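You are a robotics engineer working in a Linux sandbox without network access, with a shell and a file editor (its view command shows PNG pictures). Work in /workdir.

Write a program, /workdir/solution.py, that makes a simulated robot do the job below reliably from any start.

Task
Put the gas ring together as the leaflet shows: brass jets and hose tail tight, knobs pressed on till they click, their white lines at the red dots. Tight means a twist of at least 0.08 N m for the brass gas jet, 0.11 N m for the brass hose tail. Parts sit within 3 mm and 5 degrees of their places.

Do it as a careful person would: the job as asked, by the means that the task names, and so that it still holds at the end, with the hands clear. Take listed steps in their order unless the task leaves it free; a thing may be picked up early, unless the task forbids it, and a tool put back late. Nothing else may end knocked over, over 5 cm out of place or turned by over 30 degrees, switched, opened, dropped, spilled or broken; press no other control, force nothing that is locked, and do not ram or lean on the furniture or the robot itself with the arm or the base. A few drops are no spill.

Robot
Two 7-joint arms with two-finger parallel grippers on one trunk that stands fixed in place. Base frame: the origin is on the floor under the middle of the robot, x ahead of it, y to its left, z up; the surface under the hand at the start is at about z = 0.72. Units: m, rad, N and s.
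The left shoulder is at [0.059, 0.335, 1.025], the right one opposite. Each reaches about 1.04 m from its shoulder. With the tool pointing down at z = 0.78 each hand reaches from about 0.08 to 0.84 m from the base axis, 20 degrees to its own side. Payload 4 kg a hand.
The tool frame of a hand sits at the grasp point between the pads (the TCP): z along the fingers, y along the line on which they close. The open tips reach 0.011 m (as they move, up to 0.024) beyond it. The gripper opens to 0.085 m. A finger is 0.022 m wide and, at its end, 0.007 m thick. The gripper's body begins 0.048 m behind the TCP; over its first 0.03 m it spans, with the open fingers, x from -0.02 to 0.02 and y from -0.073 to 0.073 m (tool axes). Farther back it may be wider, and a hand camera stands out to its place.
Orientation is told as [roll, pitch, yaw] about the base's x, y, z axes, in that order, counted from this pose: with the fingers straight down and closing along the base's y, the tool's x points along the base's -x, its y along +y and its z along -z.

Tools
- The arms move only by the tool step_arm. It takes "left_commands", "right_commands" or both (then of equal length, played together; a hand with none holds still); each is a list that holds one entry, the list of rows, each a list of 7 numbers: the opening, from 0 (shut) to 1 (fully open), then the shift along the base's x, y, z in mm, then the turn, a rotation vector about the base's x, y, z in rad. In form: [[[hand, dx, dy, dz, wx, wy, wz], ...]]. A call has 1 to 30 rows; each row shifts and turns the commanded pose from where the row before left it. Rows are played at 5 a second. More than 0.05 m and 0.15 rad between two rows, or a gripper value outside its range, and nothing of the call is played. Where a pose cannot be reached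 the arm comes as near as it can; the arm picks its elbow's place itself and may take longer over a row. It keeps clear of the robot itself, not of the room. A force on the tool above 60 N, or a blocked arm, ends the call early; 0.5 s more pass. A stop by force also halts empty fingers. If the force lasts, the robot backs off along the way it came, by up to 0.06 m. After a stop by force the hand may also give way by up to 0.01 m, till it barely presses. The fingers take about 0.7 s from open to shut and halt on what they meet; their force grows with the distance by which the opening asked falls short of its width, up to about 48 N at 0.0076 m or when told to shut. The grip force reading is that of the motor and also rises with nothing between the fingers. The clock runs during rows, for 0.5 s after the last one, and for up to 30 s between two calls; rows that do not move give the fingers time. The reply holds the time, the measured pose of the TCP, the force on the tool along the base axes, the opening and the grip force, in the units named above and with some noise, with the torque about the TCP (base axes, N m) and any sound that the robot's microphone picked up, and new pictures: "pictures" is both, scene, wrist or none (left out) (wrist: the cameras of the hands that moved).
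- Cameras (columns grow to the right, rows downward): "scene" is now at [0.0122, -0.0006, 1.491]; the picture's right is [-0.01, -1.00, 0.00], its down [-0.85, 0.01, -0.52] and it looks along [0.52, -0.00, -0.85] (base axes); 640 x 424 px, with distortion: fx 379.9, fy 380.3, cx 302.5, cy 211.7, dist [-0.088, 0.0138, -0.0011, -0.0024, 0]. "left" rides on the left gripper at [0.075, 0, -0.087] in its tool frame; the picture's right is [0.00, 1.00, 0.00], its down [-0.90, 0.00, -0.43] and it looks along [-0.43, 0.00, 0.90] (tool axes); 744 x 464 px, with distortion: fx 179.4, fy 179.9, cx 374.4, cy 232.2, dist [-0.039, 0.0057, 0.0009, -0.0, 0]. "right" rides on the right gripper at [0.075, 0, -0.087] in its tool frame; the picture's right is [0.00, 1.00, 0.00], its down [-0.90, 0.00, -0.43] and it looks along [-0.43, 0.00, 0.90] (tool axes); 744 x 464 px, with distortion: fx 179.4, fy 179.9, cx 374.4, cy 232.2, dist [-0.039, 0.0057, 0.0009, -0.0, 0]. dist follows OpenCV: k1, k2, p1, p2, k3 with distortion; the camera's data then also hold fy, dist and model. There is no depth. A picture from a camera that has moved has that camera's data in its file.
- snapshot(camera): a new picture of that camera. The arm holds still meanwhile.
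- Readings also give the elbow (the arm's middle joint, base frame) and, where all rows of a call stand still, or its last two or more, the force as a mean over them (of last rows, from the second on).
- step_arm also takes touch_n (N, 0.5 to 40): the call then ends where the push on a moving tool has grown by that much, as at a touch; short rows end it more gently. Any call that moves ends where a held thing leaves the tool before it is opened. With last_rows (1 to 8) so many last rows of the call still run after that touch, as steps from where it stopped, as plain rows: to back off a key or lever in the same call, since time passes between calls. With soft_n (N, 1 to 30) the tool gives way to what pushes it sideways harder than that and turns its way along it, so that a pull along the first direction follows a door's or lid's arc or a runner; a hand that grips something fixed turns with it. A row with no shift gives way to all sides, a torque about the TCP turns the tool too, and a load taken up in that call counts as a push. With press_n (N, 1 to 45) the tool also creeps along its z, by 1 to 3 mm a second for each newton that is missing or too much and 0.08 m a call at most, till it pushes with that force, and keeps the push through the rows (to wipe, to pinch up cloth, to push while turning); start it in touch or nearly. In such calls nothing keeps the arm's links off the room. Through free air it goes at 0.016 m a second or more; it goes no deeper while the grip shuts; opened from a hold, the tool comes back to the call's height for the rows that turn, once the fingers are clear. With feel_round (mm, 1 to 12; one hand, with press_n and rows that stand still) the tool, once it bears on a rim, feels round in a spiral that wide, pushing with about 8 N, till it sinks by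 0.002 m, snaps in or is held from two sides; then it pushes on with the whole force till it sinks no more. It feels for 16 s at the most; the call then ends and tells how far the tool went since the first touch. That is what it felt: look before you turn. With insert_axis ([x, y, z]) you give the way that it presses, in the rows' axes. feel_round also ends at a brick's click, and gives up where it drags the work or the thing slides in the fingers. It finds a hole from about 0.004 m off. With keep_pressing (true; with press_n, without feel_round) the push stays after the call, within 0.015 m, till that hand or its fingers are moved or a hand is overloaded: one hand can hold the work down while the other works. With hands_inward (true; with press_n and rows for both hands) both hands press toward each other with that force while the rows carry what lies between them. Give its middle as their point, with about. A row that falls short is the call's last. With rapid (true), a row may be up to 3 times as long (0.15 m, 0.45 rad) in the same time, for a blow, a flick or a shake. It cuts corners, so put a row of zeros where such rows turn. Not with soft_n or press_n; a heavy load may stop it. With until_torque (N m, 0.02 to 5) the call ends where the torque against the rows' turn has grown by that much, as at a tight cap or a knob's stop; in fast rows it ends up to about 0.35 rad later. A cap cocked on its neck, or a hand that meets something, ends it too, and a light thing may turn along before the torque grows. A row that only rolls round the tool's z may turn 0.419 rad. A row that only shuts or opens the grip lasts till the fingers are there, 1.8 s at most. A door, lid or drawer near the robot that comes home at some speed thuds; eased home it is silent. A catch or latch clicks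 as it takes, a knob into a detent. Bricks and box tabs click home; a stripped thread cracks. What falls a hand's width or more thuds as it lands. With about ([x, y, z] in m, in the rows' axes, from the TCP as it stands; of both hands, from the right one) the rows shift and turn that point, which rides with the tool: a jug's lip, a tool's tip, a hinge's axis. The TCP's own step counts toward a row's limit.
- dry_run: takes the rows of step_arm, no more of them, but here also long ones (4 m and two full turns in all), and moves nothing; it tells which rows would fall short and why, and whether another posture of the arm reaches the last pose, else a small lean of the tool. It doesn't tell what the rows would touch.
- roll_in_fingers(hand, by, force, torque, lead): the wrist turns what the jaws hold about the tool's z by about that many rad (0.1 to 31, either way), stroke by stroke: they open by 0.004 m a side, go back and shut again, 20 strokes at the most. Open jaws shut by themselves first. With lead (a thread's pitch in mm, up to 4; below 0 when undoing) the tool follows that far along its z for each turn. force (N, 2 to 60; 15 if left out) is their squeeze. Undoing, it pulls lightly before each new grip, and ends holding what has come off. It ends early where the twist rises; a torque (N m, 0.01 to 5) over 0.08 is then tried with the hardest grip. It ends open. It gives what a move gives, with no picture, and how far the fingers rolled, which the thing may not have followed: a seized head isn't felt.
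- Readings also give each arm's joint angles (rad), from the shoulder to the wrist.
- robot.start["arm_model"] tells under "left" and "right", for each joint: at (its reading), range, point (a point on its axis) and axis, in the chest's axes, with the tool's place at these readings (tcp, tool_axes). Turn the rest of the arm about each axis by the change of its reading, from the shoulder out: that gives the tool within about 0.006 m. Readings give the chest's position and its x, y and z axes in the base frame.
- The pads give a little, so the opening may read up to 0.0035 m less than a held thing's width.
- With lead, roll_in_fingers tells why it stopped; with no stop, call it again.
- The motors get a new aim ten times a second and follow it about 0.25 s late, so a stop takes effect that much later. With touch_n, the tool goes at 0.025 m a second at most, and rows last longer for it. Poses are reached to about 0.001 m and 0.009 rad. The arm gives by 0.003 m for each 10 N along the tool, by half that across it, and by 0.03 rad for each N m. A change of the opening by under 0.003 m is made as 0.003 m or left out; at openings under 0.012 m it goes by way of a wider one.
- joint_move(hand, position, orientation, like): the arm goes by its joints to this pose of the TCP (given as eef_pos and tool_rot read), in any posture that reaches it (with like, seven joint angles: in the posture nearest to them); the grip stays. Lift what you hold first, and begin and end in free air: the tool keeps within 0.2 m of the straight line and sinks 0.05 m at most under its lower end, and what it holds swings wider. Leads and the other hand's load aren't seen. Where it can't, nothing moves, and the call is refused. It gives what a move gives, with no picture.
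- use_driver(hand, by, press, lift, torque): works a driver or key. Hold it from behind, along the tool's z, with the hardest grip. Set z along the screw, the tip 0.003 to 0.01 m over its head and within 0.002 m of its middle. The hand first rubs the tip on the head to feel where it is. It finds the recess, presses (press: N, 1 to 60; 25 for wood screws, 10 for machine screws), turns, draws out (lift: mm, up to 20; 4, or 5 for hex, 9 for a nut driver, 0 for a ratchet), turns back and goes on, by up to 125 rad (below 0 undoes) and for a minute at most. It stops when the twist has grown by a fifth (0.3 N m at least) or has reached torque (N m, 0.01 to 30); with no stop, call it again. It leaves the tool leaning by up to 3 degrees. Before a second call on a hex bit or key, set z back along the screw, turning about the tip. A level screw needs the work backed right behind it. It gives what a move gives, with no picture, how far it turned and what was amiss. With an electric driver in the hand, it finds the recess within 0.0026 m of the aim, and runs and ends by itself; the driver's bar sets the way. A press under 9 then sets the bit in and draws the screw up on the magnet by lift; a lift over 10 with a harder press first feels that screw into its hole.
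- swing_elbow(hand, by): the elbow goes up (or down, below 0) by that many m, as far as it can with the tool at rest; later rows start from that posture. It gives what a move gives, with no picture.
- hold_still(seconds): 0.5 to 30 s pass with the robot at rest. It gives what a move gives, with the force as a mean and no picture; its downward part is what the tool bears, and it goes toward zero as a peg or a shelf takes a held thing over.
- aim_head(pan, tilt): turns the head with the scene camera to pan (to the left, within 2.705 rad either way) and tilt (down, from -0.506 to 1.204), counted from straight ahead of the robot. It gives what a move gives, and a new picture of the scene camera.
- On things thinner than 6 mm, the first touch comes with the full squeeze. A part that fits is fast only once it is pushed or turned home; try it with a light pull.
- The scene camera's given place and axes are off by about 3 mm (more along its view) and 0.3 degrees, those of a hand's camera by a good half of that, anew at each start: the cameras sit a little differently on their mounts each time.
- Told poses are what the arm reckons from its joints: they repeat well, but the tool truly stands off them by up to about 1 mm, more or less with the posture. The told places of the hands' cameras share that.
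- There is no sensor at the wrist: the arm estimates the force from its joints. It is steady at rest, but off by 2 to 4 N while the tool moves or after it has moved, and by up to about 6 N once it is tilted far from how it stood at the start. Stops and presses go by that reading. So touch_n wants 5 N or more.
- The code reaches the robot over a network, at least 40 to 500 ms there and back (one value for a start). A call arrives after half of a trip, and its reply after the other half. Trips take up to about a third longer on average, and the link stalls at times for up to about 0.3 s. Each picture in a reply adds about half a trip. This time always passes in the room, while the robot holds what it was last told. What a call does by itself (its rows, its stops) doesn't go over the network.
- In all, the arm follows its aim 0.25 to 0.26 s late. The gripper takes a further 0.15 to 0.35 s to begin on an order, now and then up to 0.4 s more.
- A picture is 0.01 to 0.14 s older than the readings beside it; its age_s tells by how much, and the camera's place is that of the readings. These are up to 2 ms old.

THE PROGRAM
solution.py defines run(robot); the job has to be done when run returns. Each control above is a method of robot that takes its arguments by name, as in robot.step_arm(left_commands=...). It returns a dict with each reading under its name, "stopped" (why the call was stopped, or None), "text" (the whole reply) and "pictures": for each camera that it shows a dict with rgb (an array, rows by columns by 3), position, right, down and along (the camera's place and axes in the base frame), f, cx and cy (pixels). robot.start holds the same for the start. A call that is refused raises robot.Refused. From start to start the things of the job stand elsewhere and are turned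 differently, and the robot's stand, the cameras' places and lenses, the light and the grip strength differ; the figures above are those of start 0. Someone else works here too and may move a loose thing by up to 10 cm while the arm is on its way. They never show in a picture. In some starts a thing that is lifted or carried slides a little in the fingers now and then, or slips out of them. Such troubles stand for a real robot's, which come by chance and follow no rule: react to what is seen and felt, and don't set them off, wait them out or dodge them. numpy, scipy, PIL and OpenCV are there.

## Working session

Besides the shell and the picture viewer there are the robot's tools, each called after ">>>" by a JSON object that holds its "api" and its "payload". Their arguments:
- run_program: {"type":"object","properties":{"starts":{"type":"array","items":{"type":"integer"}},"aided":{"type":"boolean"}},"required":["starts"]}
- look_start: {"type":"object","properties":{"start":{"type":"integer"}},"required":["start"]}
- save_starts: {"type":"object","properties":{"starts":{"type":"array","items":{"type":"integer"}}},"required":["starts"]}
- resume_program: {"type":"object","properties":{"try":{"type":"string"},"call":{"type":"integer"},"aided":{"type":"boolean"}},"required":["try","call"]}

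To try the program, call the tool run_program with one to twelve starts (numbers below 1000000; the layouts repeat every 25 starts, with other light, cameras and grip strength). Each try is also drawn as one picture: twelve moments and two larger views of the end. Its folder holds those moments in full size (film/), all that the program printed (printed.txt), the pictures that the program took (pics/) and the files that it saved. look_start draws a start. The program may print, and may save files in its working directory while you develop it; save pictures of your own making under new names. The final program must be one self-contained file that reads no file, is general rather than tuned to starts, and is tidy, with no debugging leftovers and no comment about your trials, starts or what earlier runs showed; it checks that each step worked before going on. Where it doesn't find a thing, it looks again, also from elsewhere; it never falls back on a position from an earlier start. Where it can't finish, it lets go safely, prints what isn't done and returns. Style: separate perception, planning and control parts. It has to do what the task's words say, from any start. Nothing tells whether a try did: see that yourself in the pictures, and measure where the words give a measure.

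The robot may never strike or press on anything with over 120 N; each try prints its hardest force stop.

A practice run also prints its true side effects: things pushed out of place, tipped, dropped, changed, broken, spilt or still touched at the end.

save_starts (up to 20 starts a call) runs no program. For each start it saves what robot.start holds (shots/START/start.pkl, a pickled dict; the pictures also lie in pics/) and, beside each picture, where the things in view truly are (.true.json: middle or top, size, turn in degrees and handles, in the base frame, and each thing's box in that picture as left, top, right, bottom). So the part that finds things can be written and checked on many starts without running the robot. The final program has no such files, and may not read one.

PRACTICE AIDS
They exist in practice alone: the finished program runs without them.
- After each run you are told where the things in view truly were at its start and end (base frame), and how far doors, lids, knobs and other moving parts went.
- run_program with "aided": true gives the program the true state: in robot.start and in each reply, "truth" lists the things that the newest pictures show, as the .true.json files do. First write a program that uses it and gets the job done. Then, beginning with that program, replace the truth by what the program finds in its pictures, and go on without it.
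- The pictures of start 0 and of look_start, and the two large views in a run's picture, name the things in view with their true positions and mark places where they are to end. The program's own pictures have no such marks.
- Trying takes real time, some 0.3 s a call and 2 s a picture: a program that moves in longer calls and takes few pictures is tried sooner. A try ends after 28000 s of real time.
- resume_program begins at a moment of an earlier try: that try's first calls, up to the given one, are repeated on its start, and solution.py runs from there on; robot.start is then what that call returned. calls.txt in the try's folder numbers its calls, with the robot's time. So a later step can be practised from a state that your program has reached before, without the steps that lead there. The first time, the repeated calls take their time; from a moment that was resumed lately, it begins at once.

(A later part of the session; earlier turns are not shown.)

```bash
cd /workdir; cat dev/src/a_model.py
```

```text
"""Puts the two-burner table gas ring together in the order of its leaflet.

Model       shapes of the parts, the stove and the gripper; the bench as a height map
Perception  camera calibration, finding the stove and the parts, fitting their outlines
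Planning    arm kinematics, grasps, regrasps, viewpoints and free paths
Control     moving, gripping, lowering, pressing and screwing with one arm
Job         the steps of the leaflet, each one checked before the next

Units are m, rad and N unless a name or a comment says mm.
"""
import contextlib
import functools
import itertools
from dataclasses import dataclass, field, replace

import cv2
import numpy as np
from scipy import ndimage
from scipy.optimize import least_squares
from scipy.spatial.transform import Rotation

# ======================================================================================
# Model
# ======================================================================================

MM = 0.001
X, Y, Z = np.eye(3)
SIDES = {"left": 1, "right": -1}
TOOL_DOWN = np.diag([-1.0, 1.0, -1.0])


def unit(v):
    return v / np.maximum(np.linalg.norm(v, axis=-1, keepdims=True), 1e-12)


def turn(vector):
    """Rotation matrix of a rotation vector."""
    return cv2.Rodrigues(np.asarray(vector, float))[0]


def turn_of(matrix):
    """Rotation vector of a rotation matrix."""
    return Rotation.from_matrix(matrix).as_rotvec()


def angle_between(a, b):
    return np.arctan2(np.linalg.norm(np.cross(a, b)), a @ b)


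def swing(a, b):
    """Rotation vector of the shortest turn from direction a to direction b."""
    axis = np.cross(a, b)
    if np.linalg.norm(axis) < 1e-9:
        axis = np.cross(a, X if abs(a[0]) < 0.9 else Y)
    return unit(axis) * angle_between(a, b)


def heading(angle):
    return np.array([np.cos(angle), np.sin(angle), 0.0])


def headings(count):
    return np.array([heading(2 * np.pi * k / count) for k in range(count)])


COMPASS = headings(8)


def wrap(angle, period=2 * np.pi):
    return (angle + period / 2) % period - period / 2


def box_points(low, high, step):
    """Points on the faces of a box."""
    axes = [np.linspace(a, b, int(np.ceil((b - a) / step)) + 1) for a, b in zip(low, high)]
    grid = np.stack(np.meshgrid(*axes), -1).reshape(-1, 3)
    return grid[(np.isclose(grid, low) | np.isclose(grid, high)).any(1)]


@dataclass(frozen=True, eq=False)
class Pose:
    """A place p and axes R (as columns)."""
    p: np.ndarray
    R: np.ndarray

    def __matmul__(self, other):
        return Pose(self.p + self.R @ other.p, self.R @ other.R)

    @property
    def z(self):
        return self.R[:, 2]

    @property
    def yaw(self):
        return np.arctan2(self.R[1, 0] - self.R[0, 1], self.R[0, 0] + self.R[1, 1])

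    @property
    def tilt(self):
        return angle_between(self.z, Z)

    def inverse(self):
        return Pose(-self.R.T @ self.p, self.R.T)

    def world(self, points):
        return points @ self.R.T + self.p

    def local(self, points):
        return (points - self.p) @ self.R

    def shifted(self, shift):
        return Pose(self.p + shift, self.R)

    def turned(self, vector, about):
        R = turn(vector)
        return Pose(about + R @ (self.p - about), R @ self.R)


def upright(p, yaw=0.0):
    return Pose(np.asarray(p, float), turn(Z * yaw))


class Shape:
    """A solid made of a turned section and of boxes, all given in mm.

    The section lists (radius, height) corners counter-clockwise; a box is a pair of opposite
    corners. The shape keeps a cloud of surface points and samples of all its edges, each with
    its direction and the normals of the two faces that meet there. `repeat` is the turn about
    the axis after which it looks the same again (None: any turn).
    """
    CELL = 0.25 * MM
    GRAIN = 1.3 * MM

    def __init__(self, name, material, section=(), boxes=(), repeat=None):
        self.name, self.material, self.repeat = name, material, repeat
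        self.section = np.reshape(section, (-1, 2)) * MM
        self.boxes = np.sort(np.reshape(boxes, (-1, 2, 3)), 1) * MM
        self.radius, turned_height = self.section.max(0, initial=0)
        self.height = self.boxes[..., 2].max(initial=turned_height)
        self.middle = Z * self.height / 2
        self.size = np.hypot(np.abs(self.boxes[..., :2]).max(initial=self.radius), self.height / 2)
        self._solid = np.zeros((int(turned_height / self.CELL) + 4, int(self.radius / self.CELL) + 3), np.uint8)
        self._edges, self._cloud = [], []
        if len(self.section):
            self._add_section()
        for low, high in self.boxes:
            self._add_box(low, high)
        self.cloud = np.concatenate(self._cloud)
        _, first = np.unique(np.round(self.cloud / (self.size / 10)), axis=0, return_index=True)
        self.sparse, self.bulk = self.cloud[first], self.cloud.mean(0)
        self.edge, self.along, self.normal_a, self.normal_b = map(np.concatenate, zip(*self._edges))
        self.sharp = (self.normal_a * self.normal_b).sum(1) < np.cos(np.radians(35))

    def _add_section(self):
        cv2.fillPoly(self._solid, [np.round(self.section / self.CELL + (0, 1)).astype(np.int32)], 1)
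        step = np.clip(self.radius / 7, 1.6 * MM, 6 * MM)
        following = np.roll(self.section, -1, 0)
        ways = unit(following - self.section)
        normals = ways[:, ::-1] * (1, -1)
        facets, half_facet = np.radians(np.arange(0, 360, 6)), np.radians(3)

        def spun(rz, angles):
            return np.stack([rz[0] * np.cos(angles), rz[0] * np.sin(angles), np.full(len(angles), rz[1])], 1)

        def circle(radius, spacing):
            return np.linspace(0, 2 * np.pi, max(8, int(2 * np.pi * radius / spacing)), endpoint=False)

        for k, (a, b) in enumerate(zip(self.section, following)):
            length = np.linalg.norm(b - a)
            if a[0] > MM:
                angles = circle(a[0], step)
                self._edges.append((spun(a, angles), spun((1, 0), angles + np.pi / 2),
                                    spun(normals[k - 1], angles), spun(normals[k], angles)))
            if normals[k][0] > 0.3 and a[0] > MM:
                count = max(1, round(length / step))
                for share in (np.arange(count) + 0.5) / count:
                    self._edges.append((spun(a + share * (b - a), facets), spun(ways[k], facets),
                                        spun(normals[k], facets - half_facet), spun(normals[k], facets + half_facet)))
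            for point in np.linspace(a, b, int(length / self.GRAIN) + 2):
                self._cloud.append(spun(point, circle(point[0], self.GRAIN)))

    def _add_box(self, low, high):
        self._cloud.append(box_points(low, high, self.GRAIN))
        for i, side_a, side_b in itertools.product(range(3), (-1, 1), (-1, 1)):
            way, a, b = np.eye(3)[i], side_a * np.eye(3)[i - 1], side_b * np.eye(3)[i - 2]
            count = max(1, round((high - low)[i] / (self.size / 13)))
            shares = ((np.arange(count) + 0.5) / count - 0.5)[:, None]
            points = (low + high) / 2 + (high - low) * (shares * way + (a + b) / 2)
            self._edges.append([np.broadcast_to(v, points.shape) for v in (points, way, a, b)])

    def turned_over(self, pose):
        """The pose upside down, with the widest part of the section where it was."""
        waist = self.section[self.section[:, 0] == self.radius, 1].mean()
        return pose @ Pose(2 * waist * Z, turn(np.pi * X))

    def contains(self, points):
        x, y, z = np.moveaxis(points, -1, 0)
        row = np.clip(z / self.CELL + 1.5, 0, self._solid.shape[0] - 1).astype(int)
        column = np.minimum(np.sqrt(x * x + y * y) / self.CELL + 0.5, self._solid.shape[1] - 1).astype(int)
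        inside = self._solid[row, column] > 0
        for low, high in self.boxes:
            inside |= (x > low[0]) & (x < high[0]) & (y > low[1]) & (y < high[1]) & (z > low[2]) & (z < high[2])
        return inside


def four_times(boxes):
    """The boxes and their copies a quarter, a half and three quarters of a turn round z."""
    return [np.array(box) @ turn(Z * k * np.pi / 2).T for k in range(4) for box in boxes]


# The parts, each with z up as it is fitted and its foot at z = 0. The knob's line points along +x.
JET = Shape("gas jet", "brass", [(3.2, 0), (9.5, 0), (9.5, 13.5), (1.1, 18), (0, 18), (0, 8), (3.2, 8)])
TAIL = Shape("hose tail", "brass", [(4.2, 0), (11, 0), (11, 12.5), (5.2, 16.5), (5.2, 32), (3.8, 36), (0, 36),
                                    (0, 8), (4.2, 8)])
KNOB = Shape("knob", "dark", [(3.5, 0), (16.5, 0), (14.8, 18.8), (0, 20), (0, 9), (3.5, 9)], repeat=2 * np.pi)
DISH = Shape("drip ring", "steel", [(18.6, 0), (39, 0), (50.2, 12.5), (50.2, 15), (46, 15), (37.6, 3.5), (18.6, 3.5)])
THROAT = Shape("burner throat", "dark", [(11.5, 0), (16.5, 0), (16.5, 30), (22.8, 30), (22.8, 33), (15.5, 33),
                                         (15.5, 38), (11.5, 38)])
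LARGE_CROWN = Shape("large flame crown", "brass", [(16, 0), (30, 0), (30, 12), (16, 12)])
SMALL_CROWN = Shape("small flame crown", "brass", [(16, 0), (23.5, 0), (23.5, 12), (16, 12)])
LARGE_CAP = Shape("large burner cap", "dark", [(0, 0), (15.5, 0), (15.5, 6), (29, 6), (29, 12.5), (0, 15)])
SMALL_CAP = Shape("small burner cap", "dark", [(0, 0), (15.5, 0), (15.5, 6), (22.5, 6), (22.5, 12.5), (0, 15)])
SUPPORT = Shape("pan support", "dark", [(65.8, 0), (72, 0), (72, 9.5), (65.8, 9.5)],
                four_times([[(66, -3, 9.5), (72, 3, 56)], [(34, -3, 56), (72, 3, 66)]]), repeat=np.pi / 2)
FLAME_SLOTS = 24

# The stove's frame lies in the middle of its top plate, x away from the knobs, y to the left.
STOVE_CASE = Shape("stove", "white", boxes=[[(-102, -180, -42), (102, 180, 0)]])
BURNER_POST = Shape("post", "steel", [(0, 0), (18, 0), (18, 4), (11, 4), (11, 14), (3, 14), (3, 21), (0, 21)])
BURNER_RIM = Shape("rim", "white", [(58, 0), (64.5, 0), (64.5, 5.5), (58, 5.5)])
SPINDLE = Shape("spindle", "steel", [(0, 0), (10.5, 0), (10.5, 3), (3.5, 3), (3.5, 12), (0, 12)])
INLET = Shape("inlet", "brass", [(0, 0), (8.5, 0), (8.5, 5), (4, 5), (4, 12), (0, 12)])
BURNER_AT = {side: np.array([24, 97 * sign, 0]) * MM for side, sign in SIDES.items()}
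SPINDLE_AT = {side: np.array([-75, 48.5 * sign, 0]) * MM for side, sign in SIDES.items()}
INLET_AT = np.array([80, 0, 0]) * MM
RED_DOTS = np.array([at + 26 * MM * Y for at in SPINDLE_AT.values()])
STOVE_HEIGHT = 42 * MM


@dataclass(frozen=True, eq=False)
class Seat:
    """Where a part belongs: its foot's place and its spin on the stove. A threaded part sits `proud`
    of that till it is screwed down with at least `twist` (N m); one that `clicks` is pressed home."""
    name: str
    shape: Shape
    at: np.ndarray
    spin: float = 0.0
    proud: float = 0.0
    twist: float = 0.0
    clicks: bool = False

    def pose(self, stove, lift=0.0):
        return stove @ upright(self.at + Z * lift, self.spin)


def on_both(shapes, places, height, **details):
    return [Seat(f"{side} {shape.name}", shape, places[side] + Z * height * MM, **details)
            for side, shape in zip(SIDES, shapes)]


# The leaflet's steps in their order.
SEATS = [Seat("hose tail", TAIL, INLET_AT + Z * 5 * MM, proud=3 * MM, twist=0.11),
         *on_both((JET, JET), BURNER_AT, 14, proud=3 * MM, twist=0.08),
         *on_both((KNOB, KNOB), SPINDLE_AT, 4, spin=np.pi / 2, clicks=True),
         *on_both((DISH, DISH), BURNER_AT, 0),
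         *on_both((THROAT, THROAT), BURNER_AT, 4),
         *on_both((LARGE_CROWN, SMALL_CROWN), BURNER_AT, 37),
         *on_both((LARGE_CAP, SMALL_CAP), BURNER_AT, 43),
         *on_both((SUPPORT, SUPPORT), BURNER_AT, 0, spin=np.pi / 4)]

# The board under the stove, the table under the board, and the leaflet that leans behind.
BOARD = Shape("board", "wood", boxes=[[(-145, -440, -10), (145, 440, 0)]])
BOARD_AT = np.array([-38 * MM, 0, -STOVE_HEIGHT])
BOARD_HEIGHT = 10 * MM
TABLE_HALF_WIDTH = 0.6
TABLE_DEPTHS = (-0.185, 0.27)
LEAFLET = Shape("leaflet", "white", boxes=[[(0, -210, 0), (2, 210, 297)]])
LEAFLET_LEAN = np.radians(26.5)
ROUGH_TABLE_Z = 0.72


@dataclass(eq=False)
class Body:
    """A shape where it was last seen, how well its outline met the views, and those views."""
    shape: Shape
    pose: Pose
    score: float = 1.0
    views: list = field(default_factory=list)

    @property
    def middle(self):
        return self.pose.world(self.shape.middle)


def stove_bodies(stove):
    pieces = [(STOVE_CASE, np.zeros(3)), (INLET, INLET_AT)]
    for side in SIDES:
        pieces += [(BURNER_POST, BURNER_AT[side]), (BURNER_RIM, BURNER_AT[side]), (SPINDLE, SPINDLE_AT[side])]
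    return [Body(shape, stove @ upright(at)) for shape, at in pieces]


def tip_reach(width):
    """How far the fingertips stand beyond the TCP at this opening: they swing on their links."""
    return 0.011 + np.sqrt(0.0575 ** 2 - (0.037 - (0.085 - width) / 2) ** 2) - 0.044


def hand_pieces(width):
    """The fingers and the palm as prisms: (half width along x, corners in the tool's y and z)."""
    gap, tip = width / 2, tip_reach(width)
    knuckle = 0.062 + 0.26 * gap
    finger = [(0.011, [(gap, tip), (gap + 0.007, tip), (gap + 0.013, tip - 0.006), (gap + 0.013, tip - 0.04),
                       (gap, tip - 0.04)]),
              (0.02, [(gap, tip - 0.038), (gap + 0.013, tip - 0.036), (0.022, -0.085), (0.004, -0.085)]),
              (0.014, [(gap + 0.01, tip - 0.034), (gap + 0.03, tip - 0.038), (knuckle, -0.062), (knuckle, -0.1),
                       (0.02, -0.1)])]
    pieces = [(half, np.array(corners) * (sign, 1)) for half, corners in finger for sign in (1, -1)]
    return pieces + [(0.02, np.array([(-0.02, -0.048), (0.02, -0.048), (0.04, -0.075), (-0.04, -0.075)]))]


def prism_points(half, corners, step):
    """Points on the sides of a prism along x."""
    rim = np.concatenate([np.linspace(a, b, int(np.linalg.norm(b - a) / step) + 2)[:-1]
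                          for a, b in zip(corners, np.roll(corners, -1, 0))])
    return np.concatenate([np.insert(rim, 0, x, 1) for x in np.linspace(-half, half, int(2 * half / step) + 2)])


@functools.cache
def hand_points(millimetres):
    """Points on the fingers, and on the rest of the hand with its camera, at this opening."""
    pieces = hand_pieces(millimetres * MM)
    rest = [prism_points(*piece, 0.012) for piece in pieces[2:]]
    rest.append(box_points((0.04, -0.025, -0.12), (0.1, 0.025, -0.075), 0.013))
    for radius, z in ((0.04, -0.078), (0.04, -0.095), (0.046, -0.11), (0.046, -0.13), (0.046, -0.15), (0.046, -0.18)):
        rest.append(radius * headings(18) + z * Z)
    return np.concatenate([prism_points(*piece, 0.0045) for piece in pieces[:2]]), np.concatenate(rest)


class Terrain:
    """A height map of everything solid on the bench."""
    CELL = 1.5 * MM
    LOW, HIGH = np.array([0.2, -0.9]), np.array([1.2, 0.9])

    def __init__(self, floor, bodies=()):
        """`floor` is a level, or another terrain to build on."""
        size = np.ceil((self.HIGH - self.LOW) / self.CELL).astype(int)
        self.top = floor.top.copy() if isinstance(floor, Terrain) else np.full(size, floor, np.float32)
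        self._grown = {0: self.top}
        for body in bodies:
            points = body.pose.world(body.shape.cloud)
            np.maximum.at(self.top, self._cells(points), points[:, 2].astype(np.float32))

    def _cells(self, points):
        return tuple(np.clip((points[..., k] - self.LOW[k]) / self.CELL, 0, self.top.shape[k] - 1).astype(int)
                     for k in (0, 1))

    def height(self, points, margin=0.0):
        """The highest solid within `margin` of each point's place in plan; with a margin below 0 the lowest."""
        reach = int(round(margin / self.CELL))
        if reach not in self._grown:
            grow = cv2.dilate if reach > 0 else cv2.erode
            self._grown[reach] = grow(self.top, np.ones((2 * abs(reach) + 1,) * 2, np.uint8))
        return self._grown[reach][self._cells(points)]

    def gap(self, points, margin=0.0):
        """The least height of a set of points (the last but one axis) over the terrain."""
        return (points[..., 2] - self.height(points, margin)).min(-1)

    def shows(self, points, eye):
        """Which points have a free line to the eye."""
        steps = np.geomspace(0.006, 0.12, 16)[:, None]
        return self.gap(points[..., None, :] + steps * unit(eye - points)[..., None, :]) > -2 * MM

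    def rest(self, shape, pose):
        """The pose moved up or down till the shape stands on the terrain; it slips past what it only grazes."""
        return pose.shifted(-Z * self.gap(pose.world(shape.sparse), -self.CELL))


class Bench:
    """What is known of the work place: the stove, the board, the leaflet, the loose parts and the fitted seats."""

    def __init__(self, stove):
        self.stove = stove
        self.board = stove @ upright(BOARD_AT)
        self.leaflet = None
        self.loose, self.fitted = [], []
        self._ground = (None, None)

    @property
    def table_z(self):
        return self.board.p[2] - BOARD_HEIGHT

    @property
    def wall_y(self):
        """The wall stands at the table's left end."""
        return self.board.p[1] + TABLE_HALF_WIDTH

    @property
    def extent(self):
        """Two opposite corners of the stretch of table on which parts may lie."""
        return self.board.p + [(TABLE_DEPTHS[0], -TABLE_HALF_WIDTH, 0), (TABLE_DEPTHS[1], TABLE_HALF_WIDTH, 0)]

    @property
    def parts(self):
        return self.loose + [Body(seat.shape, seat.pose(self.stove)) for seat in self.fitted]

    @property
    def exposed(self):
        """The seats whose parts lie unfastened and uncovered: on each burner the uppermost, and the pan support."""
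        laid = [seat for seat in SEATS if seat in self.fitted and not (seat.twist or seat.clicks)]
        return list({(seat.at[1], seat.shape is SUPPORT): seat for seat in laid}.values())

    def lies_on_exposed(self, body):
        return any(np.linalg.norm((body.middle - seat.pose(self.stove).p)[:2]) < seat.shape.radius + body.shape.radius
                   for seat in self.exposed)

    def bears(self, point):
        low, high = self.extent
        return ((low < point) & (point < high))[:2].all()

    def ground(self):
        """The height map of the bench without the parts."""
        layout = (self.stove, self.board, self.leaflet)
        if self._ground[0] != layout:
            bodies = stove_bodies(self.stove) + [Body(BOARD, self.board)]
            bodies += [Body(LEAFLET, self.leaflet)] if self.leaflet else []
            self._ground = (layout, Terrain(self.table_z, bodies))
        return self._ground[1]

    def terrain(self, without=None):
        """The height map of the bench with all parts but one."""
        return Terrain(self.ground(), [body for body in self.parts if body is not without])

    def move_stove(self, stove):
        """Takes the stove's new pose; what stands on it goes along."""
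        for body in self.loose:
            if STOVE_CASE.contains(self.stove.local(body.middle) * (1, 1, 0) - MM * Z):
                body.pose, body.views = stove @ self.stove.inverse() @ body.pose, []
        self.stove = stove
```

```bash
cd /workdir; cat dev/src/b_perception.py
```

```text
# ======================================================================================
# Perception
# ======================================================================================

CAMERA_AT = np.array([0.075, 0.0, -0.087])
# From relative changes of red, green and blue to changes of brightness, yellowness and redness.
COLOUR_AXES = np.float32([[0.3, 0.5, 0.2], [0.9, 0.9, -1.8], [1.5, -1.5, 0.0]]).T
# How a material differs from what lies around it, in brightness and yellowness.
MATERIAL_CONTRAST = {"brass": (0.0, 1.0), "dark": (-0.6, -0.6), "steel": (0.0, -1.0)}
ANY_MOVE = np.eye(6)
FLAT_MOVE = ANY_MOVE[:, [0, 1, 5]]
GOOD_SCORE, FAIR_SCORE, POOR_SCORE = 0.47, 0.4, 0.33
PLUMB_BONUS, SEATED_BONUS = 0.08, 0.12


class View:
    """A picture with the place of its camera. A hand's camera hangs on the tool's reading."""

    def __init__(self, picture, tool=None, opening=0.0, mount=np.zeros(6)):
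        self.colour = cv2.GaussianBlur(np.asarray(picture["rgb"], np.float32)[..., :3], (0, 0), 0.7) + 10
        self.focal = np.array([picture["f"], picture.get("fy", picture["f"])])
        self.centre = np.array([picture["cx"], picture["cy"]])
        self.lens = np.array(picture.get("dist", np.zeros(5)), float)
        u, _, vt = np.linalg.svd(np.array([picture["right"], picture["down"], picture["along"]]).T)
        self.pose = Pose(np.array(picture["position"], float), u @ vt)
        self.told_axes, self.tool = self.pose.R, tool
        self.blind = np.zeros(self.colour.shape[:2], np.uint8)
        if tool is not None:
            self.set_mount(mount)
            for half, corners in hand_pieces(np.clip(opening, 0, 0.085)):
                outline = self.project(tool.world(prism_points(half, corners, 0.01)))
                cv2.fillConvexPoly(self.blind, cv2.convexHull(np.round(outline).astype(np.int32)), 1)
        self.blind[[0, -1]] = self.blind[:, [0, -1]] = 1
        self.blind = cv2.dilate(self.blind, np.ones((7, 7), np.uint8))

    def set_mount(self, mount):
        """Applies a correction of the camera's seat: a shift in tool axes, then a turn."""
        self.pose = Pose(self.tool.world(CAMERA_AT + mount[:3]), self.told_axes @ turn(mount[3:]))

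    def project(self, points):
        x, y, z = np.moveaxis(self.pose.local(points), -1, 0)
        z = np.maximum(z, np.sqrt(x * x + y * y) / 3 + 1e-9)
        x, y = x / z, y / z
        k1, k2, p1, p2, k3 = self.lens
        r2 = x * x + y * y
        scale = 1 + r2 * (k1 + r2 * (k2 + r2 * k3)) + 2 * (p1 * y + p2 * x)
        return np.stack([x * scale + p2 * r2, y * scale + p1 * r2], -1) * self.focal + self.centre

    def sees(self, points, terrain=None):
        """Which points lie in the picture and are hidden neither by the hand nor by the terrain."""
        column, row = np.moveaxis(np.round(self.project(points)).astype(int), -1, 0)
        rows, columns = self.blind.shape
        seen = self.blind[np.clip(row, 0, rows - 1), np.clip(column, 0, columns - 1)] == 0
        return seen if terrain is None else seen & terrain.shows(points, self.pose.p)

    def sample(self, grid):
        """The colours at a two-dimensional array of points."""
        return cv2.remap(self.colour, self.project(grid).astype(np.float32), None, cv2.INTER_LINEAR,
                         borderMode=cv2.BORDER_REPLICATE)

    def pixel_size(self, points):
        return np.linalg.norm(points - self.pose.p, axis=-1) / self.focal[0]


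def level_grid(low, high, z, step):
    x, y = np.meshgrid(np.arange(low[0], high[0], step), np.arange(low[1], high[1], step), indexing="ij")
    return np.dstack([x, y, np.full(x.shape, z)])


def peaks(response, spacing, count):
    """Indices of the strongest local maxima above zero."""
    found = np.argwhere((response == ndimage.maximum_filter(response, spacing)) & (response > 0))
    return [tuple(k) for k in sorted(found, key=lambda k: -response[tuple(k)])[:count]]


# ---------------------------------------------------------------- the stove and its red dots

def red_dots(view, low, high, z, count=6):
    """Small red spots on white that lie on the level z within a rectangle."""
    step = 0.5 * MM if max(np.subtract(high, low)[:2]) < 0.1 else 1.5 * MM
    grid = level_grid(low, high, z, step)
    colour = view.sample(grid)
    red = (colour[..., 0] - colour[..., 1]) / ndimage.gaussian_filter(colour[..., 1], 5 * MM / step)
    spot, around = ndimage.gaussian_filter(red, 1.5 * MM / step), ndimage.gaussian_filter(red, 6 * MM / step)
    dots = []
    for k in peaks((spot - around - 0.04) * view.sees(grid), int(10 * MM / step), count):
        centre = grid[k]
        for _ in range(2):
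            patch = level_grid(centre - 8.5 * MM, centre + 8.6 * MM, z, 0.5 * MM)
            distance, rgb = np.linalg.norm(patch - centre, axis=2), view.sample(patch)
            rim = rgb[np.abs(distance - 7.5 * MM) < MM]
            white = np.median(rim, 0)
            weight = rgb[..., 0] / white[0] - rgb[..., 1] / white[1]
            weight = np.clip(weight - 0.3 * weight.max(), 0, None) * (distance < 7 * MM) + 1e-9
            centre = np.tensordot(weight, patch, 2) / weight.sum()
        plain = white[2] > 0.72 * white[0] and np.percentile(rim[:, 1], 25) > 0.5 * white[1]
        if plain and view.sees(patch[distance < 5 * MM]).all():
            dots.append(centre)
    return dots


def stove_from_dots(left, right):
    yaw = np.arctan2(right[0] - left[0], left[1] - right[1])
    return upright((left + right) / 2 - turn(Z * yaw) @ RED_DOTS.mean(0), yaw)


def find_stove(views, z):
    """The stove's pose from its pair of red dots anywhere on the bench, or None."""
    spacing, poses = np.linalg.norm(RED_DOTS[0] - RED_DOTS[1]), []
    for view in views:
        dots = red_dots(view, view.pose.p - 0.35, view.pose.p + 0.35, z, 12)
        poses += [stove_from_dots(a, b) for a, b in itertools.permutations(dots, 2)
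                  if a[1] - b[1] > spacing / 2 and abs(np.linalg.norm(a - b) - spacing) < 0.006]
    if not poses:
        return None
    return max(poses, key=lambda pose: sum(np.linalg.norm(pose.p - other.p) < 0.015 for other in poses))


def dot_near(view, place, reach=0.012):
    dots = red_dots(view, place - reach, place + reach, place[2], 1)
    return dots[0] if dots else None


def dots_in(views, stove, terrain):
    """Where the two red dots are in the views that ought to show them well; None for one that isn't there."""
    return [[dot_near(view, place) for view in views
             if view.sees(place + 0.008 * COMPASS, terrain).all() and view.pixel_size(place) < 1.3 * MM]
            for place in stove.world(RED_DOTS)]


def dots_in_place(views, stove, terrain):
    """Whether the red dots are where they belong, as far as the views show them."""
    return all(not dots or any(dot is not None and np.linalg.norm(dot - place) < 2 * MM for dot in dots)
               for dots, place in zip(dots_in(views, stove, terrain), stove.world(RED_DOTS)))


def measure_stove(views, stove):
    """The stove's pose from a close view of each of its dots, or None."""
    dots = [dot_near(view, place, 0.02) for view, place in zip(views, stove.world(RED_DOTS))]
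    if len(dots) < 2 or any(dot is None for dot in dots):
        return None
    stove = stove_from_dots(*dots)
    return stove if np.abs(stove.world(RED_DOTS) - dots).max() < 1.5 * MM else None


def calibrate(views, stove):
    """A hand camera's seat, and the stove's pose as that arm sees it, from views of the dots."""
    places = stove.world(RED_DOTS)
    sightings = [(view, k, dot_near(view, places[k])) for view in views for k in (0, 1)]
    sightings = [(view, k, view.project(dot)) for view, k, dot in sightings if dot is not None]
    if len(sightings) < 6:
        return None

    def dots_of(x):
        return upright(stove.p + x[6:9] * MM, stove.yaw + x[9] * 0.01)

    def misses(x):
        for view in views:
            view.set_mount(x[:6] * MM)
        dots = dots_of(x).world(RED_DOTS)
        pixels = [(view.project(dots[k]) - pixel) / 0.2 for view, k, pixel in sightings]
        return np.concatenate(pixels + [x[:3] / 1.2, x[3:6] / 2])

    solution = least_squares(misses, np.zeros(10), loss="soft_l1").x
    misses(solution)
    return solution[:6] * MM, dots_of(solution)


# ---------------------------------------------------------------- outlines

def outline(shape, pose, view, terrain):
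    """The edge samples that a view shows: points, outward normals, and which bound the silhouette."""
    rays = pose.local(view.pose.p) - shape.edge
    front_a, front_b = (shape.normal_a * rays).sum(1) > 0, (shape.normal_b * rays).sum(1) > 0
    k = np.flatnonzero((front_a != front_b) | (front_a & shape.sharp))
    rays, outward = unit(rays[k]), unit(shape.normal_a[k] + shape.normal_b[k])
    normals = unit(np.cross(shape.along[k], rays))
    normals *= np.sign((normals * outward).sum(1))[:, None]
    start = (shape.edge[k] + 0.5 * MM * outward)[:, None]
    along_ray = np.linspace(MM, 2 * shape.size, 24)[:, None] * rays[:, None]
    points = pose.world(shape.edge[k])
    shown = ~shape.contains(start + along_ray).any(1) & view.sees(points, terrain)
    outer = (front_a != front_b)[k] & ~shape.contains(start - along_ray).any(1)
    return points[shown], normals[shown] @ pose.R.T, outer[shown]


def edge_profiles(shape, pose, view, terrain, span):
    """How likely the picture has the shape's edge at each offset across each outline sample."""
    points, normals, outer = outline(shape, pose, view, terrain)
    if len(points) < 4:
        return None
    pixel = view.pixel_size(points)
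    offsets = np.maximum(1.6 * span, 3 * pixel)[:, None] * np.linspace(-1, 1, 25)
    colour = view.sample(points[:, None] + offsets[..., None] * normals[:, None])
    colour = (colour / colour.mean(1, keepdims=True)) @ COLOUR_AXES
    slope = (colour[:, 2:] - colour[:, :-2]) * (pixel / (offsets[:, 2] - offsets[:, 0]))[:, None, None]
    if shape.material in MATERIAL_CONTRAST:
        wrong_way = (slope[..., :2] * MATERIAL_CONTRAST[shape.material] > 0) & outer[:, None, None]
        slope[..., :2] *= np.where(wrong_way, 0.35, 1)
    strength = np.linalg.norm(slope, axis=2) + 1e-6
    likely = (strength / strength.max(1, keepdims=True)) ** 4 * strength / (strength + 0.05)
    return points, normals, outer, pixel, offsets[:, 1:-1], likely


def fit(shape, pose, views, terrain=None, moves=ANY_MOVE, spans=(6, 3, 1.5, 1)):
    """Moves the shape till its outlines lie on the edges in all views. Spans are search widths in mm."""
    score = 0.0
    for span in np.array(spans) * MM:
        found = [p for p in (edge_profiles(shape, pose, view, terrain, span) for view in views) if p]
        if not found:
            return Body(shape, pose, 0.0)
        points, normals, outer, pixel, offsets, likely = map(np.concatenate, zip(*found))
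        middle = pose.world(shape.middle)
        effect = np.hstack([normals, np.cross(points - middle, normals) / shape.size]) @ moves
        trust = np.where(outer, 1, 0.5) * (MM / pixel) ** 2
        step = np.zeros(moves.shape[1])
        for narrowing in (1, 0.8, 0.6, 0.5):
            width = np.maximum(span * narrowing, 0.7 * pixel)[:, None]
            pull = likely * np.exp(-0.5 * ((offsets - (effect @ step)[:, None]) / width) ** 2) + 1e-12
            wanted, weight = (pull * offsets).sum(1) / pull.sum(1), trust * pull.max(1)
            normal = effect.T @ (effect * weight[:, None]) + 0.002 * weight.sum() * np.eye(len(step))
            step = np.linalg.solve(normal, effect.T @ (weight * wanted))
        step = moves @ step
        pose = pose.turned(step[3:] / shape.size, middle).shifted(step[:3])
        counted = np.where(outer, 1, 0.3)
        score = (counted * pull.max(1)).sum() / (counted.sum() + 10)
    return Body(shape, pose, score)


def best_views(shape, pose, views, terrain, count):
    """The views that show most of a shape from nearest."""
    points = pose.world(shape.sparse[::len(shape.sparse) // 40])
    worth = [view.sees(points, terrain).mean() ** 2 / view.pixel_size(pose.p) for view in views]
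    return [views[k] for k in np.argsort(worth)[::-1][:count] if worth[k] > 0.1 * max(worth)]


def line_turn(pose, views):
    """How far the knob's white line is turned from the pose's x axis, from its course over the knob's top."""
    along, across = np.meshgrid(np.linspace(4, 12, 12) * MM, np.linspace(-3.5, 3.5, 29) * MM, indexing="ij")
    grid = pose.world(np.dstack([along, across, np.full(along.shape, 20.3 * MM)]))
    slopes, trust = [0.0], [1e-6]
    for view in views:
        if view.sees(grid).all() and unit(view.pose.p - grid[0, 0]) @ pose.z > 0.6:
            brightness = view.sample(grid).mean(2)
            dark, white = np.percentile(brightness, (20, 100), axis=1)[..., None]
            weight = np.clip(brightness - (0.65 * dark + 0.35 * white), 1e-6, None)
            slopes.append(np.polyfit(along[:, 0], np.average(across, 1, weight), 1)[0])
            trust.append((MM / view.pixel_size(pose.p)) ** 4)
    return np.average(slopes, weights=trust)


def with_spin(shape, pose, views):
    """The pose turned about its axis so that the knob's white line or the support's arms match."""
    if shape is KNOB:
        marks, sign = np.linspace((0.004, 0, 0.0202), (0.013, 0, 0.0196), 10), 1
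    elif shape is SUPPORT:
        marks, sign = np.concatenate([np.linspace(*box, 8) for box in shape.boxes]), -1
    else:
        return pose
    angles = np.arange(0, shape.repeat, np.radians(1))
    grid = pose.world(np.array([marks @ turn(Z * angle).T for angle in angles]))
    total, weight = np.zeros(len(angles)), np.full(len(angles), 1e-9)
    for view in views:
        brightness = np.log(view.sample(grid).mean(2))
        shown = view.sees(grid) / view.pixel_size(pose.p) ** 2
        total += (shown * (brightness - np.median(brightness, 0))).sum(1)
        weight += shown.sum(1)
    match = sign * total / weight
    match -= ndimage.gaussian_filter1d(match, 25, mode="wrap")
    match = ndimage.gaussian_filter1d(match, 4 if shape is KNOB else 2, mode="wrap")
    pose = pose @ upright(np.zeros(3), angles[match.argmax()])
    return pose @ upright(np.zeros(3), line_turn(pose, views)) if shape is KNOB else pose


def shows_bore(shape, pose, view, terrain):
    """A jet has a dark bore in its foot."""
    grid = pose.world(level_grid((-0.0045,) * 2, (0.005,) * 2, 0, MM))
    if not view.sees(grid, terrain).all():
        return None
    brightness = view.sample(grid).mean(2)
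    return (brightness < 0.62 * np.percentile(brightness, 70)).mean() > 0.14


def shows_spigot(shape, pose, view, terrain):
    """A cap has a spigot under it, whose edge makes a sharp ring; its top is a smooth dome."""
    radii = np.arange(8, 18.1, 0.5) * MM
    spokes, eye = headings(60)[:, None] * radii[:, None], pose.local(view.pose.p)
    behind = spokes[:, -1] + (eye - spokes[:, -1]) * shape.section[2, 1] / eye[2]
    usable = view.sees(pose.world(spokes), terrain).all(1) & (np.hypot(*behind.T[:2]) < shape.radius - 1.5 * MM)
    if usable.sum() < 15:
        return None
    brightness = ndimage.gaussian_filter1d(np.log(view.sample(pose.world(spokes)).mean(2)), 1.5, 0, mode="wrap")
    bend = np.abs(brightness[:, 4:] - 2 * brightness[:, 2:-2] + brightness[:, :-4])[usable]
    return np.median(bend[:, -7:].max(1)) - np.median(bend[:, :7].max(1)) > 0.022


def shows_no_slots(shape, pose, view, terrain):
    """A crown has flame slots round its top, and none at its foot."""
    ways = headings(180)
    grid = pose.world(ways[:, None] * (shape.radius - np.array([[1], [1.75], [2.5]]) * MM))
    usable = view.sees(grid, terrain).all(1)
    if usable.mean() < 0.5 or view.pixel_size(pose.p) > 1.1 * MM:
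        return None
    brightness = np.log(view.sample(grid)[usable, :, 0]).mean(1)
    wave = (ways[usable, 0] + 1j * ways[usable, 1]) ** FLAME_SLOTS
    return abs(np.mean((brightness - brightness.mean()) * wave)) < 0.008


# For the parts whose outline is much the same either way up: a test whether a view shows the foot where a pose has
# it, facing the camera. Each gives None where the view doesn't tell.
FOOT_TESTS = {JET: shows_bore, LARGE_CAP: shows_spigot, SMALL_CAP: shows_spigot,
              LARGE_CROWN: shows_no_slots, SMALL_CROWN: shows_no_slots}


def right_way_up(body, terrain):
    """Whether the views that face one of a part's ends agree with its pose on which end that is."""
    shape, votes = body.shape, 0.0
    for view in body.views if shape in FOOT_TESTS else []:
        facing = unit(view.pose.p - body.pose.p) @ body.pose.z
        if abs(facing) > 0.6:
            foot = FOOT_TESTS[shape](shape, body.pose if facing < 0 else shape.turned_over(body.pose), view, terrain)
            votes += 0 if foot is None else (1 if foot == (facing < 0) else -1) / view.pixel_size(body.pose.p) ** 2
    return votes >= 0


def footing(body, terrain):
    """1 for a part at rest on the terrain; less where it is sunk in, or would fall or rock lower."""
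    bulk = body.pose.world(body.shape.bulk)
    rocked = [body.pose.turned(way * tilt, bulk) for way in COMPASS for tilt in (0, 0.12, 0.25)]
    points = np.array([pose.world(body.shape.sparse) for pose in rocked])
    afloat = max(terrain.gap(points).max() - 1.5 * MM, 0)
    return np.exp(-afloat / 0.008) * (points[0, :, 2] - terrain.height(points[0], -terrain.CELL) > -3 * MM).mean()


def settle(shape, pose, views, terrain, seated):
    """Fits a shape finely. It is taken to stand plumb, on the terrain or in its seat, if that fits nearly as well."""
    body = fit(shape, with_spin(shape, pose, views), views, terrain, spans=(4, 2, 1, 1))
    plumb = body.pose.turned(swing(body.pose.z, Z * np.sign(body.pose.z[2])), body.middle)
    if seated:
        plumb = upright(pose.p, plumb.yaw)
    else:
        body.score *= footing(body, terrain)
        plumb = terrain.rest(shape, plumb)
    if seated or abs(body.pose.z[2]) > np.cos(np.radians(30)):
        flat = fit(shape, plumb, views, terrain, FLAT_MOVE, spans=(3, 1.5, 1))
        if flat.score > body.score - (SEATED_BONUS if seated else PLUMB_BONUS):
            body = flat
    return Body(shape, with_spin(shape, body.pose, views), body.score, views)


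def measure(shape, pose, all_views, terrain, seated=False):
    """A part near a pose, or turned over there, as the best of the views show it."""
    views = best_views(shape, pose, all_views, terrain, 6)
    body = settle(shape, pose, views, terrain, seated)
    if right_way_up(body, terrain):
        return body
    body = settle(shape, shape.turned_over(body.pose), views, terrain, False)
    return body if right_way_up(body, terrain) else replace(body, score=body.score / 2)


def confirm(body, view, terrain):
    """The body measured anew with one more close view, or None if that view doesn't show it there."""
    shape = body.shape
    seen = fit(shape, body.pose, [view], terrain, FLAT_MOVE, spans=(4, 2, 1, 1))
    if seen.score < POOR_SCORE or np.linalg.norm(np.cross(seen.middle - body.middle, unit(body.middle - view.pose.p))) > 0.004:
        return None
    views = body.views + [view]
    if abs(body.pose.z[2]) > 0.9999:
        return Body(shape, with_spin(shape, seen.pose, views), seen.score, views)
    return measure(shape, body.pose, views, terrain)


# ---------------------------------------------------------------- finding parts

def contrast_map(views, grid, terrain):
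    """Brightness and yellowness on a level, against the surroundings, averaged over the views."""
    total, weight = np.zeros(grid.shape[:2] + (2,)), np.full(grid.shape[:2], 1e-9)
    for view in views:
        pixel = view.pixel_size(grid)
        shown = view.sees(grid) & (pixel < 2.6 * MM) & (terrain.height(grid) < grid[..., 2])
        shown[shown] = terrain.shows(grid[shown], view.pose.p)
        if shown.sum() < 100:
            continue
        colour = np.log(view.sample(grid)) @ COLOUR_AXES[:, :2]
        plain = shown.astype(np.float32)
        for _ in range(2):
            around = cv2.blur(colour * plain[..., None], (55, 55)) / (cv2.blur(plain, (55, 55))[..., None] + 1e-6)
            plain = (shown / (1 + ((colour - around) ** 2).sum(2) / 0.1)).astype(np.float32)
        share = shown / (pixel / MM) ** 3
        total += share[..., None] * np.clip(colour - around, -1, 1)
        weight += share
    return total / (weight[..., None] + 0.02)


def likely_places(shape, contrast, grid):
    """How well and where the shape's ground plan matches the contrast of its material."""
    step = grid[1, 0, 0] - grid[0, 0, 0]
    reach = int((shape.radius + 0.012) / step)
    radius = np.hypot(*np.mgrid[-reach:reach + 1, -reach:reach + 1]) * step
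    hole = shape.section[:, 0].min() if shape.radius > 1.5 * shape.height or shape is SUPPORT else 0
    inside = (radius >= hole) & (radius <= shape.radius)
    outside = ~inside & (radius < shape.radius + 0.012) & (radius > hole - 0.012)
    kernel = inside / inside.sum() - outside / outside.sum()
    response = cv2.filter2D(contrast @ MATERIAL_CONTRAST[shape.material], -1, kernel)
    return [(response[k], grid[k]) for k in peaks(response - 0.03, int(0.018 / step), 25)]


def likely_stances(shape, uneven):
    """Ways in which a part may stand: upright, propped up, lying, upside down or, on uneven ground, leaning."""
    tall = shape.height > shape.radius
    tilts = [(0, 1), (180, 1), (8 if shape is SUPPORT else 20, 6)]
    tilts += [(100 if shape is TAIL else 85, 12)] if tall else []
    if uneven:
        tilts += [(tilt, 10) for tilt in ((50, 140) if tall else (22, 37) if shape is SUPPORT else (35, 55))]
    return [turn(axis * np.radians(tilt)) for tilt, count in tilts for axis in headings(count)]


def recognise(shape, place, views, terrain):
    """The best pose of a shape with its bulk near `place`, from all stances."""
    near = best_views(shape, terrain.rest(shape, upright(place)), views, terrain, 3)
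    uneven = np.ptp(terrain.height(place + COMPASS[:, None] * shape.size * np.linspace(0.2, 1.2, 9)[:, None])) > 0.004
    trials, distinct = [], []
    for spans in [(8, 4), (4, 2)] if uneven or shape.height > shape.radius else [(7, 3)]:
        for R in likely_stances(shape, uneven):
            poses = [terrain.rest(shape, Pose(place + shift - R @ shape.bulk, R)) for shift in (0 * X, *COMPASS * 0.004)]
            pose = min(poses, key=lambda pose: pose.p[2] + 0.5 * np.linalg.norm((pose.p - poses[0].p)[:2]))
            trials.append(fit(shape, with_spin(shape, pose, near), near, terrain, spans=spans))
        trials.sort(key=lambda body: -body.score)
        place = trials[0].pose.world(shape.bulk)
    for body in trials:
        if all(np.linalg.norm(body.pose.z - other.z) > 0.3 or np.linalg.norm(body.pose.p - other.p) > 0.006
               for other in distinct):
            distinct.append(body.pose)
    return max((measure(shape, pose, views, terrain) for pose in distinct[:6]), key=lambda body: body.score)


def find_parts(shapes, views, bench, grids, tries):
    """Those of the listed shapes that the views show on the grids, beside the known parts; the large ones first."""
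    terrain, known, found = bench.terrain(), bench.parts, []
    maps = [(contrast_map(views, grid, terrain), grid) for grid in grids]

    def taken(shape, place):
        others = bench.loose + found + [body for body in known if body.shape is shape]
        reaches = [(1.3 if body.shape is shape else 0.7) * min(body.shape.radius, 0.035) for body in others]
        return any(np.linalg.norm((body.middle - place)[:2]) < reach for body, reach in zip(others, reaches))

    for shape in sorted(set(shapes), key=lambda shape: -shape.size):
        missing = shapes.count(shape)
        places = sorted((spot for layer in maps for spot in likely_places(shape, *layer)), key=lambda spot: -spot[0])
        places = [place for _, place in places if not taken(shape, place)][:missing + tries]
        for body in sorted((recognise(shape, place, views, terrain) for place in places), key=lambda body: -body.score):
            if missing and body.score > POOR_SCORE and bench.bears(body.middle) and not taken(shape, body.middle):
                found.append(body)
                missing -= 1
        terrain = Terrain(terrain, [body for body in found if body.shape is shape])
    return found


def search_grids(bench, centre, reach):
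    """Levels just over the board and over the stove's top, as far as they lie within reach of a place."""
    grids = []
    for low, high in (bench.extent, bench.stove.p + STOVE_CASE.boxes[0] * (1, 1, 0)):
        low, high, z = np.maximum(low - 0.02, centre - reach), np.minimum(high + 0.02, centre + reach), low[2] + 0.01
        if min((high - low)[:2]) > 0.03:
            grids.append(level_grid(low, high, z, 2 * MM))
    return grids


def find_board(views, bench):
    terrain = Terrain(bench.table_z, stove_bodies(bench.stove))
    body = fit(BOARD, bench.board, views, terrain, FLAT_MOVE, spans=(12, 6, 3, 2))
    return body.pose if body.score > 0.3 else bench.board


def find_leaflet(views, bench):
    """The leaflet's pose, from where its paper begins on the wood behind the board; or None."""
    step, half_width = 3 * MM, LEAFLET.boxes[0, 1, 1]
    grid = level_grid(bench.board.p + (0.12, -0.5, 0), bench.board.p + (0.45, 0.5, 0), bench.table_z + MM, step)
    paper = -contrast_map(views, grid, bench.terrain())[..., 1]
    offsets = np.dstack(np.mgrid[-55:56, -80:81]) * step
    matches = []
    for yaw in np.radians(np.arange(-30, 31, 1.5)):
        depth, across = np.moveaxis(offsets @ turn(Z * yaw)[:2, :2], -1, 0)
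        outside = np.maximum(-depth, np.abs(across) - half_width)
        kernel = -np.sign(outside) * (np.abs(outside) < 0.015) * (depth < 0.05)
        response = cv2.filter2D(paper, -1, kernel / np.abs(kernel).sum(), borderType=cv2.BORDER_CONSTANT)
        matches.append((response.max(), grid.reshape(-1, 3)[response.argmax()], yaw))
    strength, place, yaw = max(matches, key=lambda match: match[0])
    return upright(place, yaw) @ Pose(np.zeros(3), turn(Y * LEAFLET_LEAN)) if strength > 0.05 else None
```

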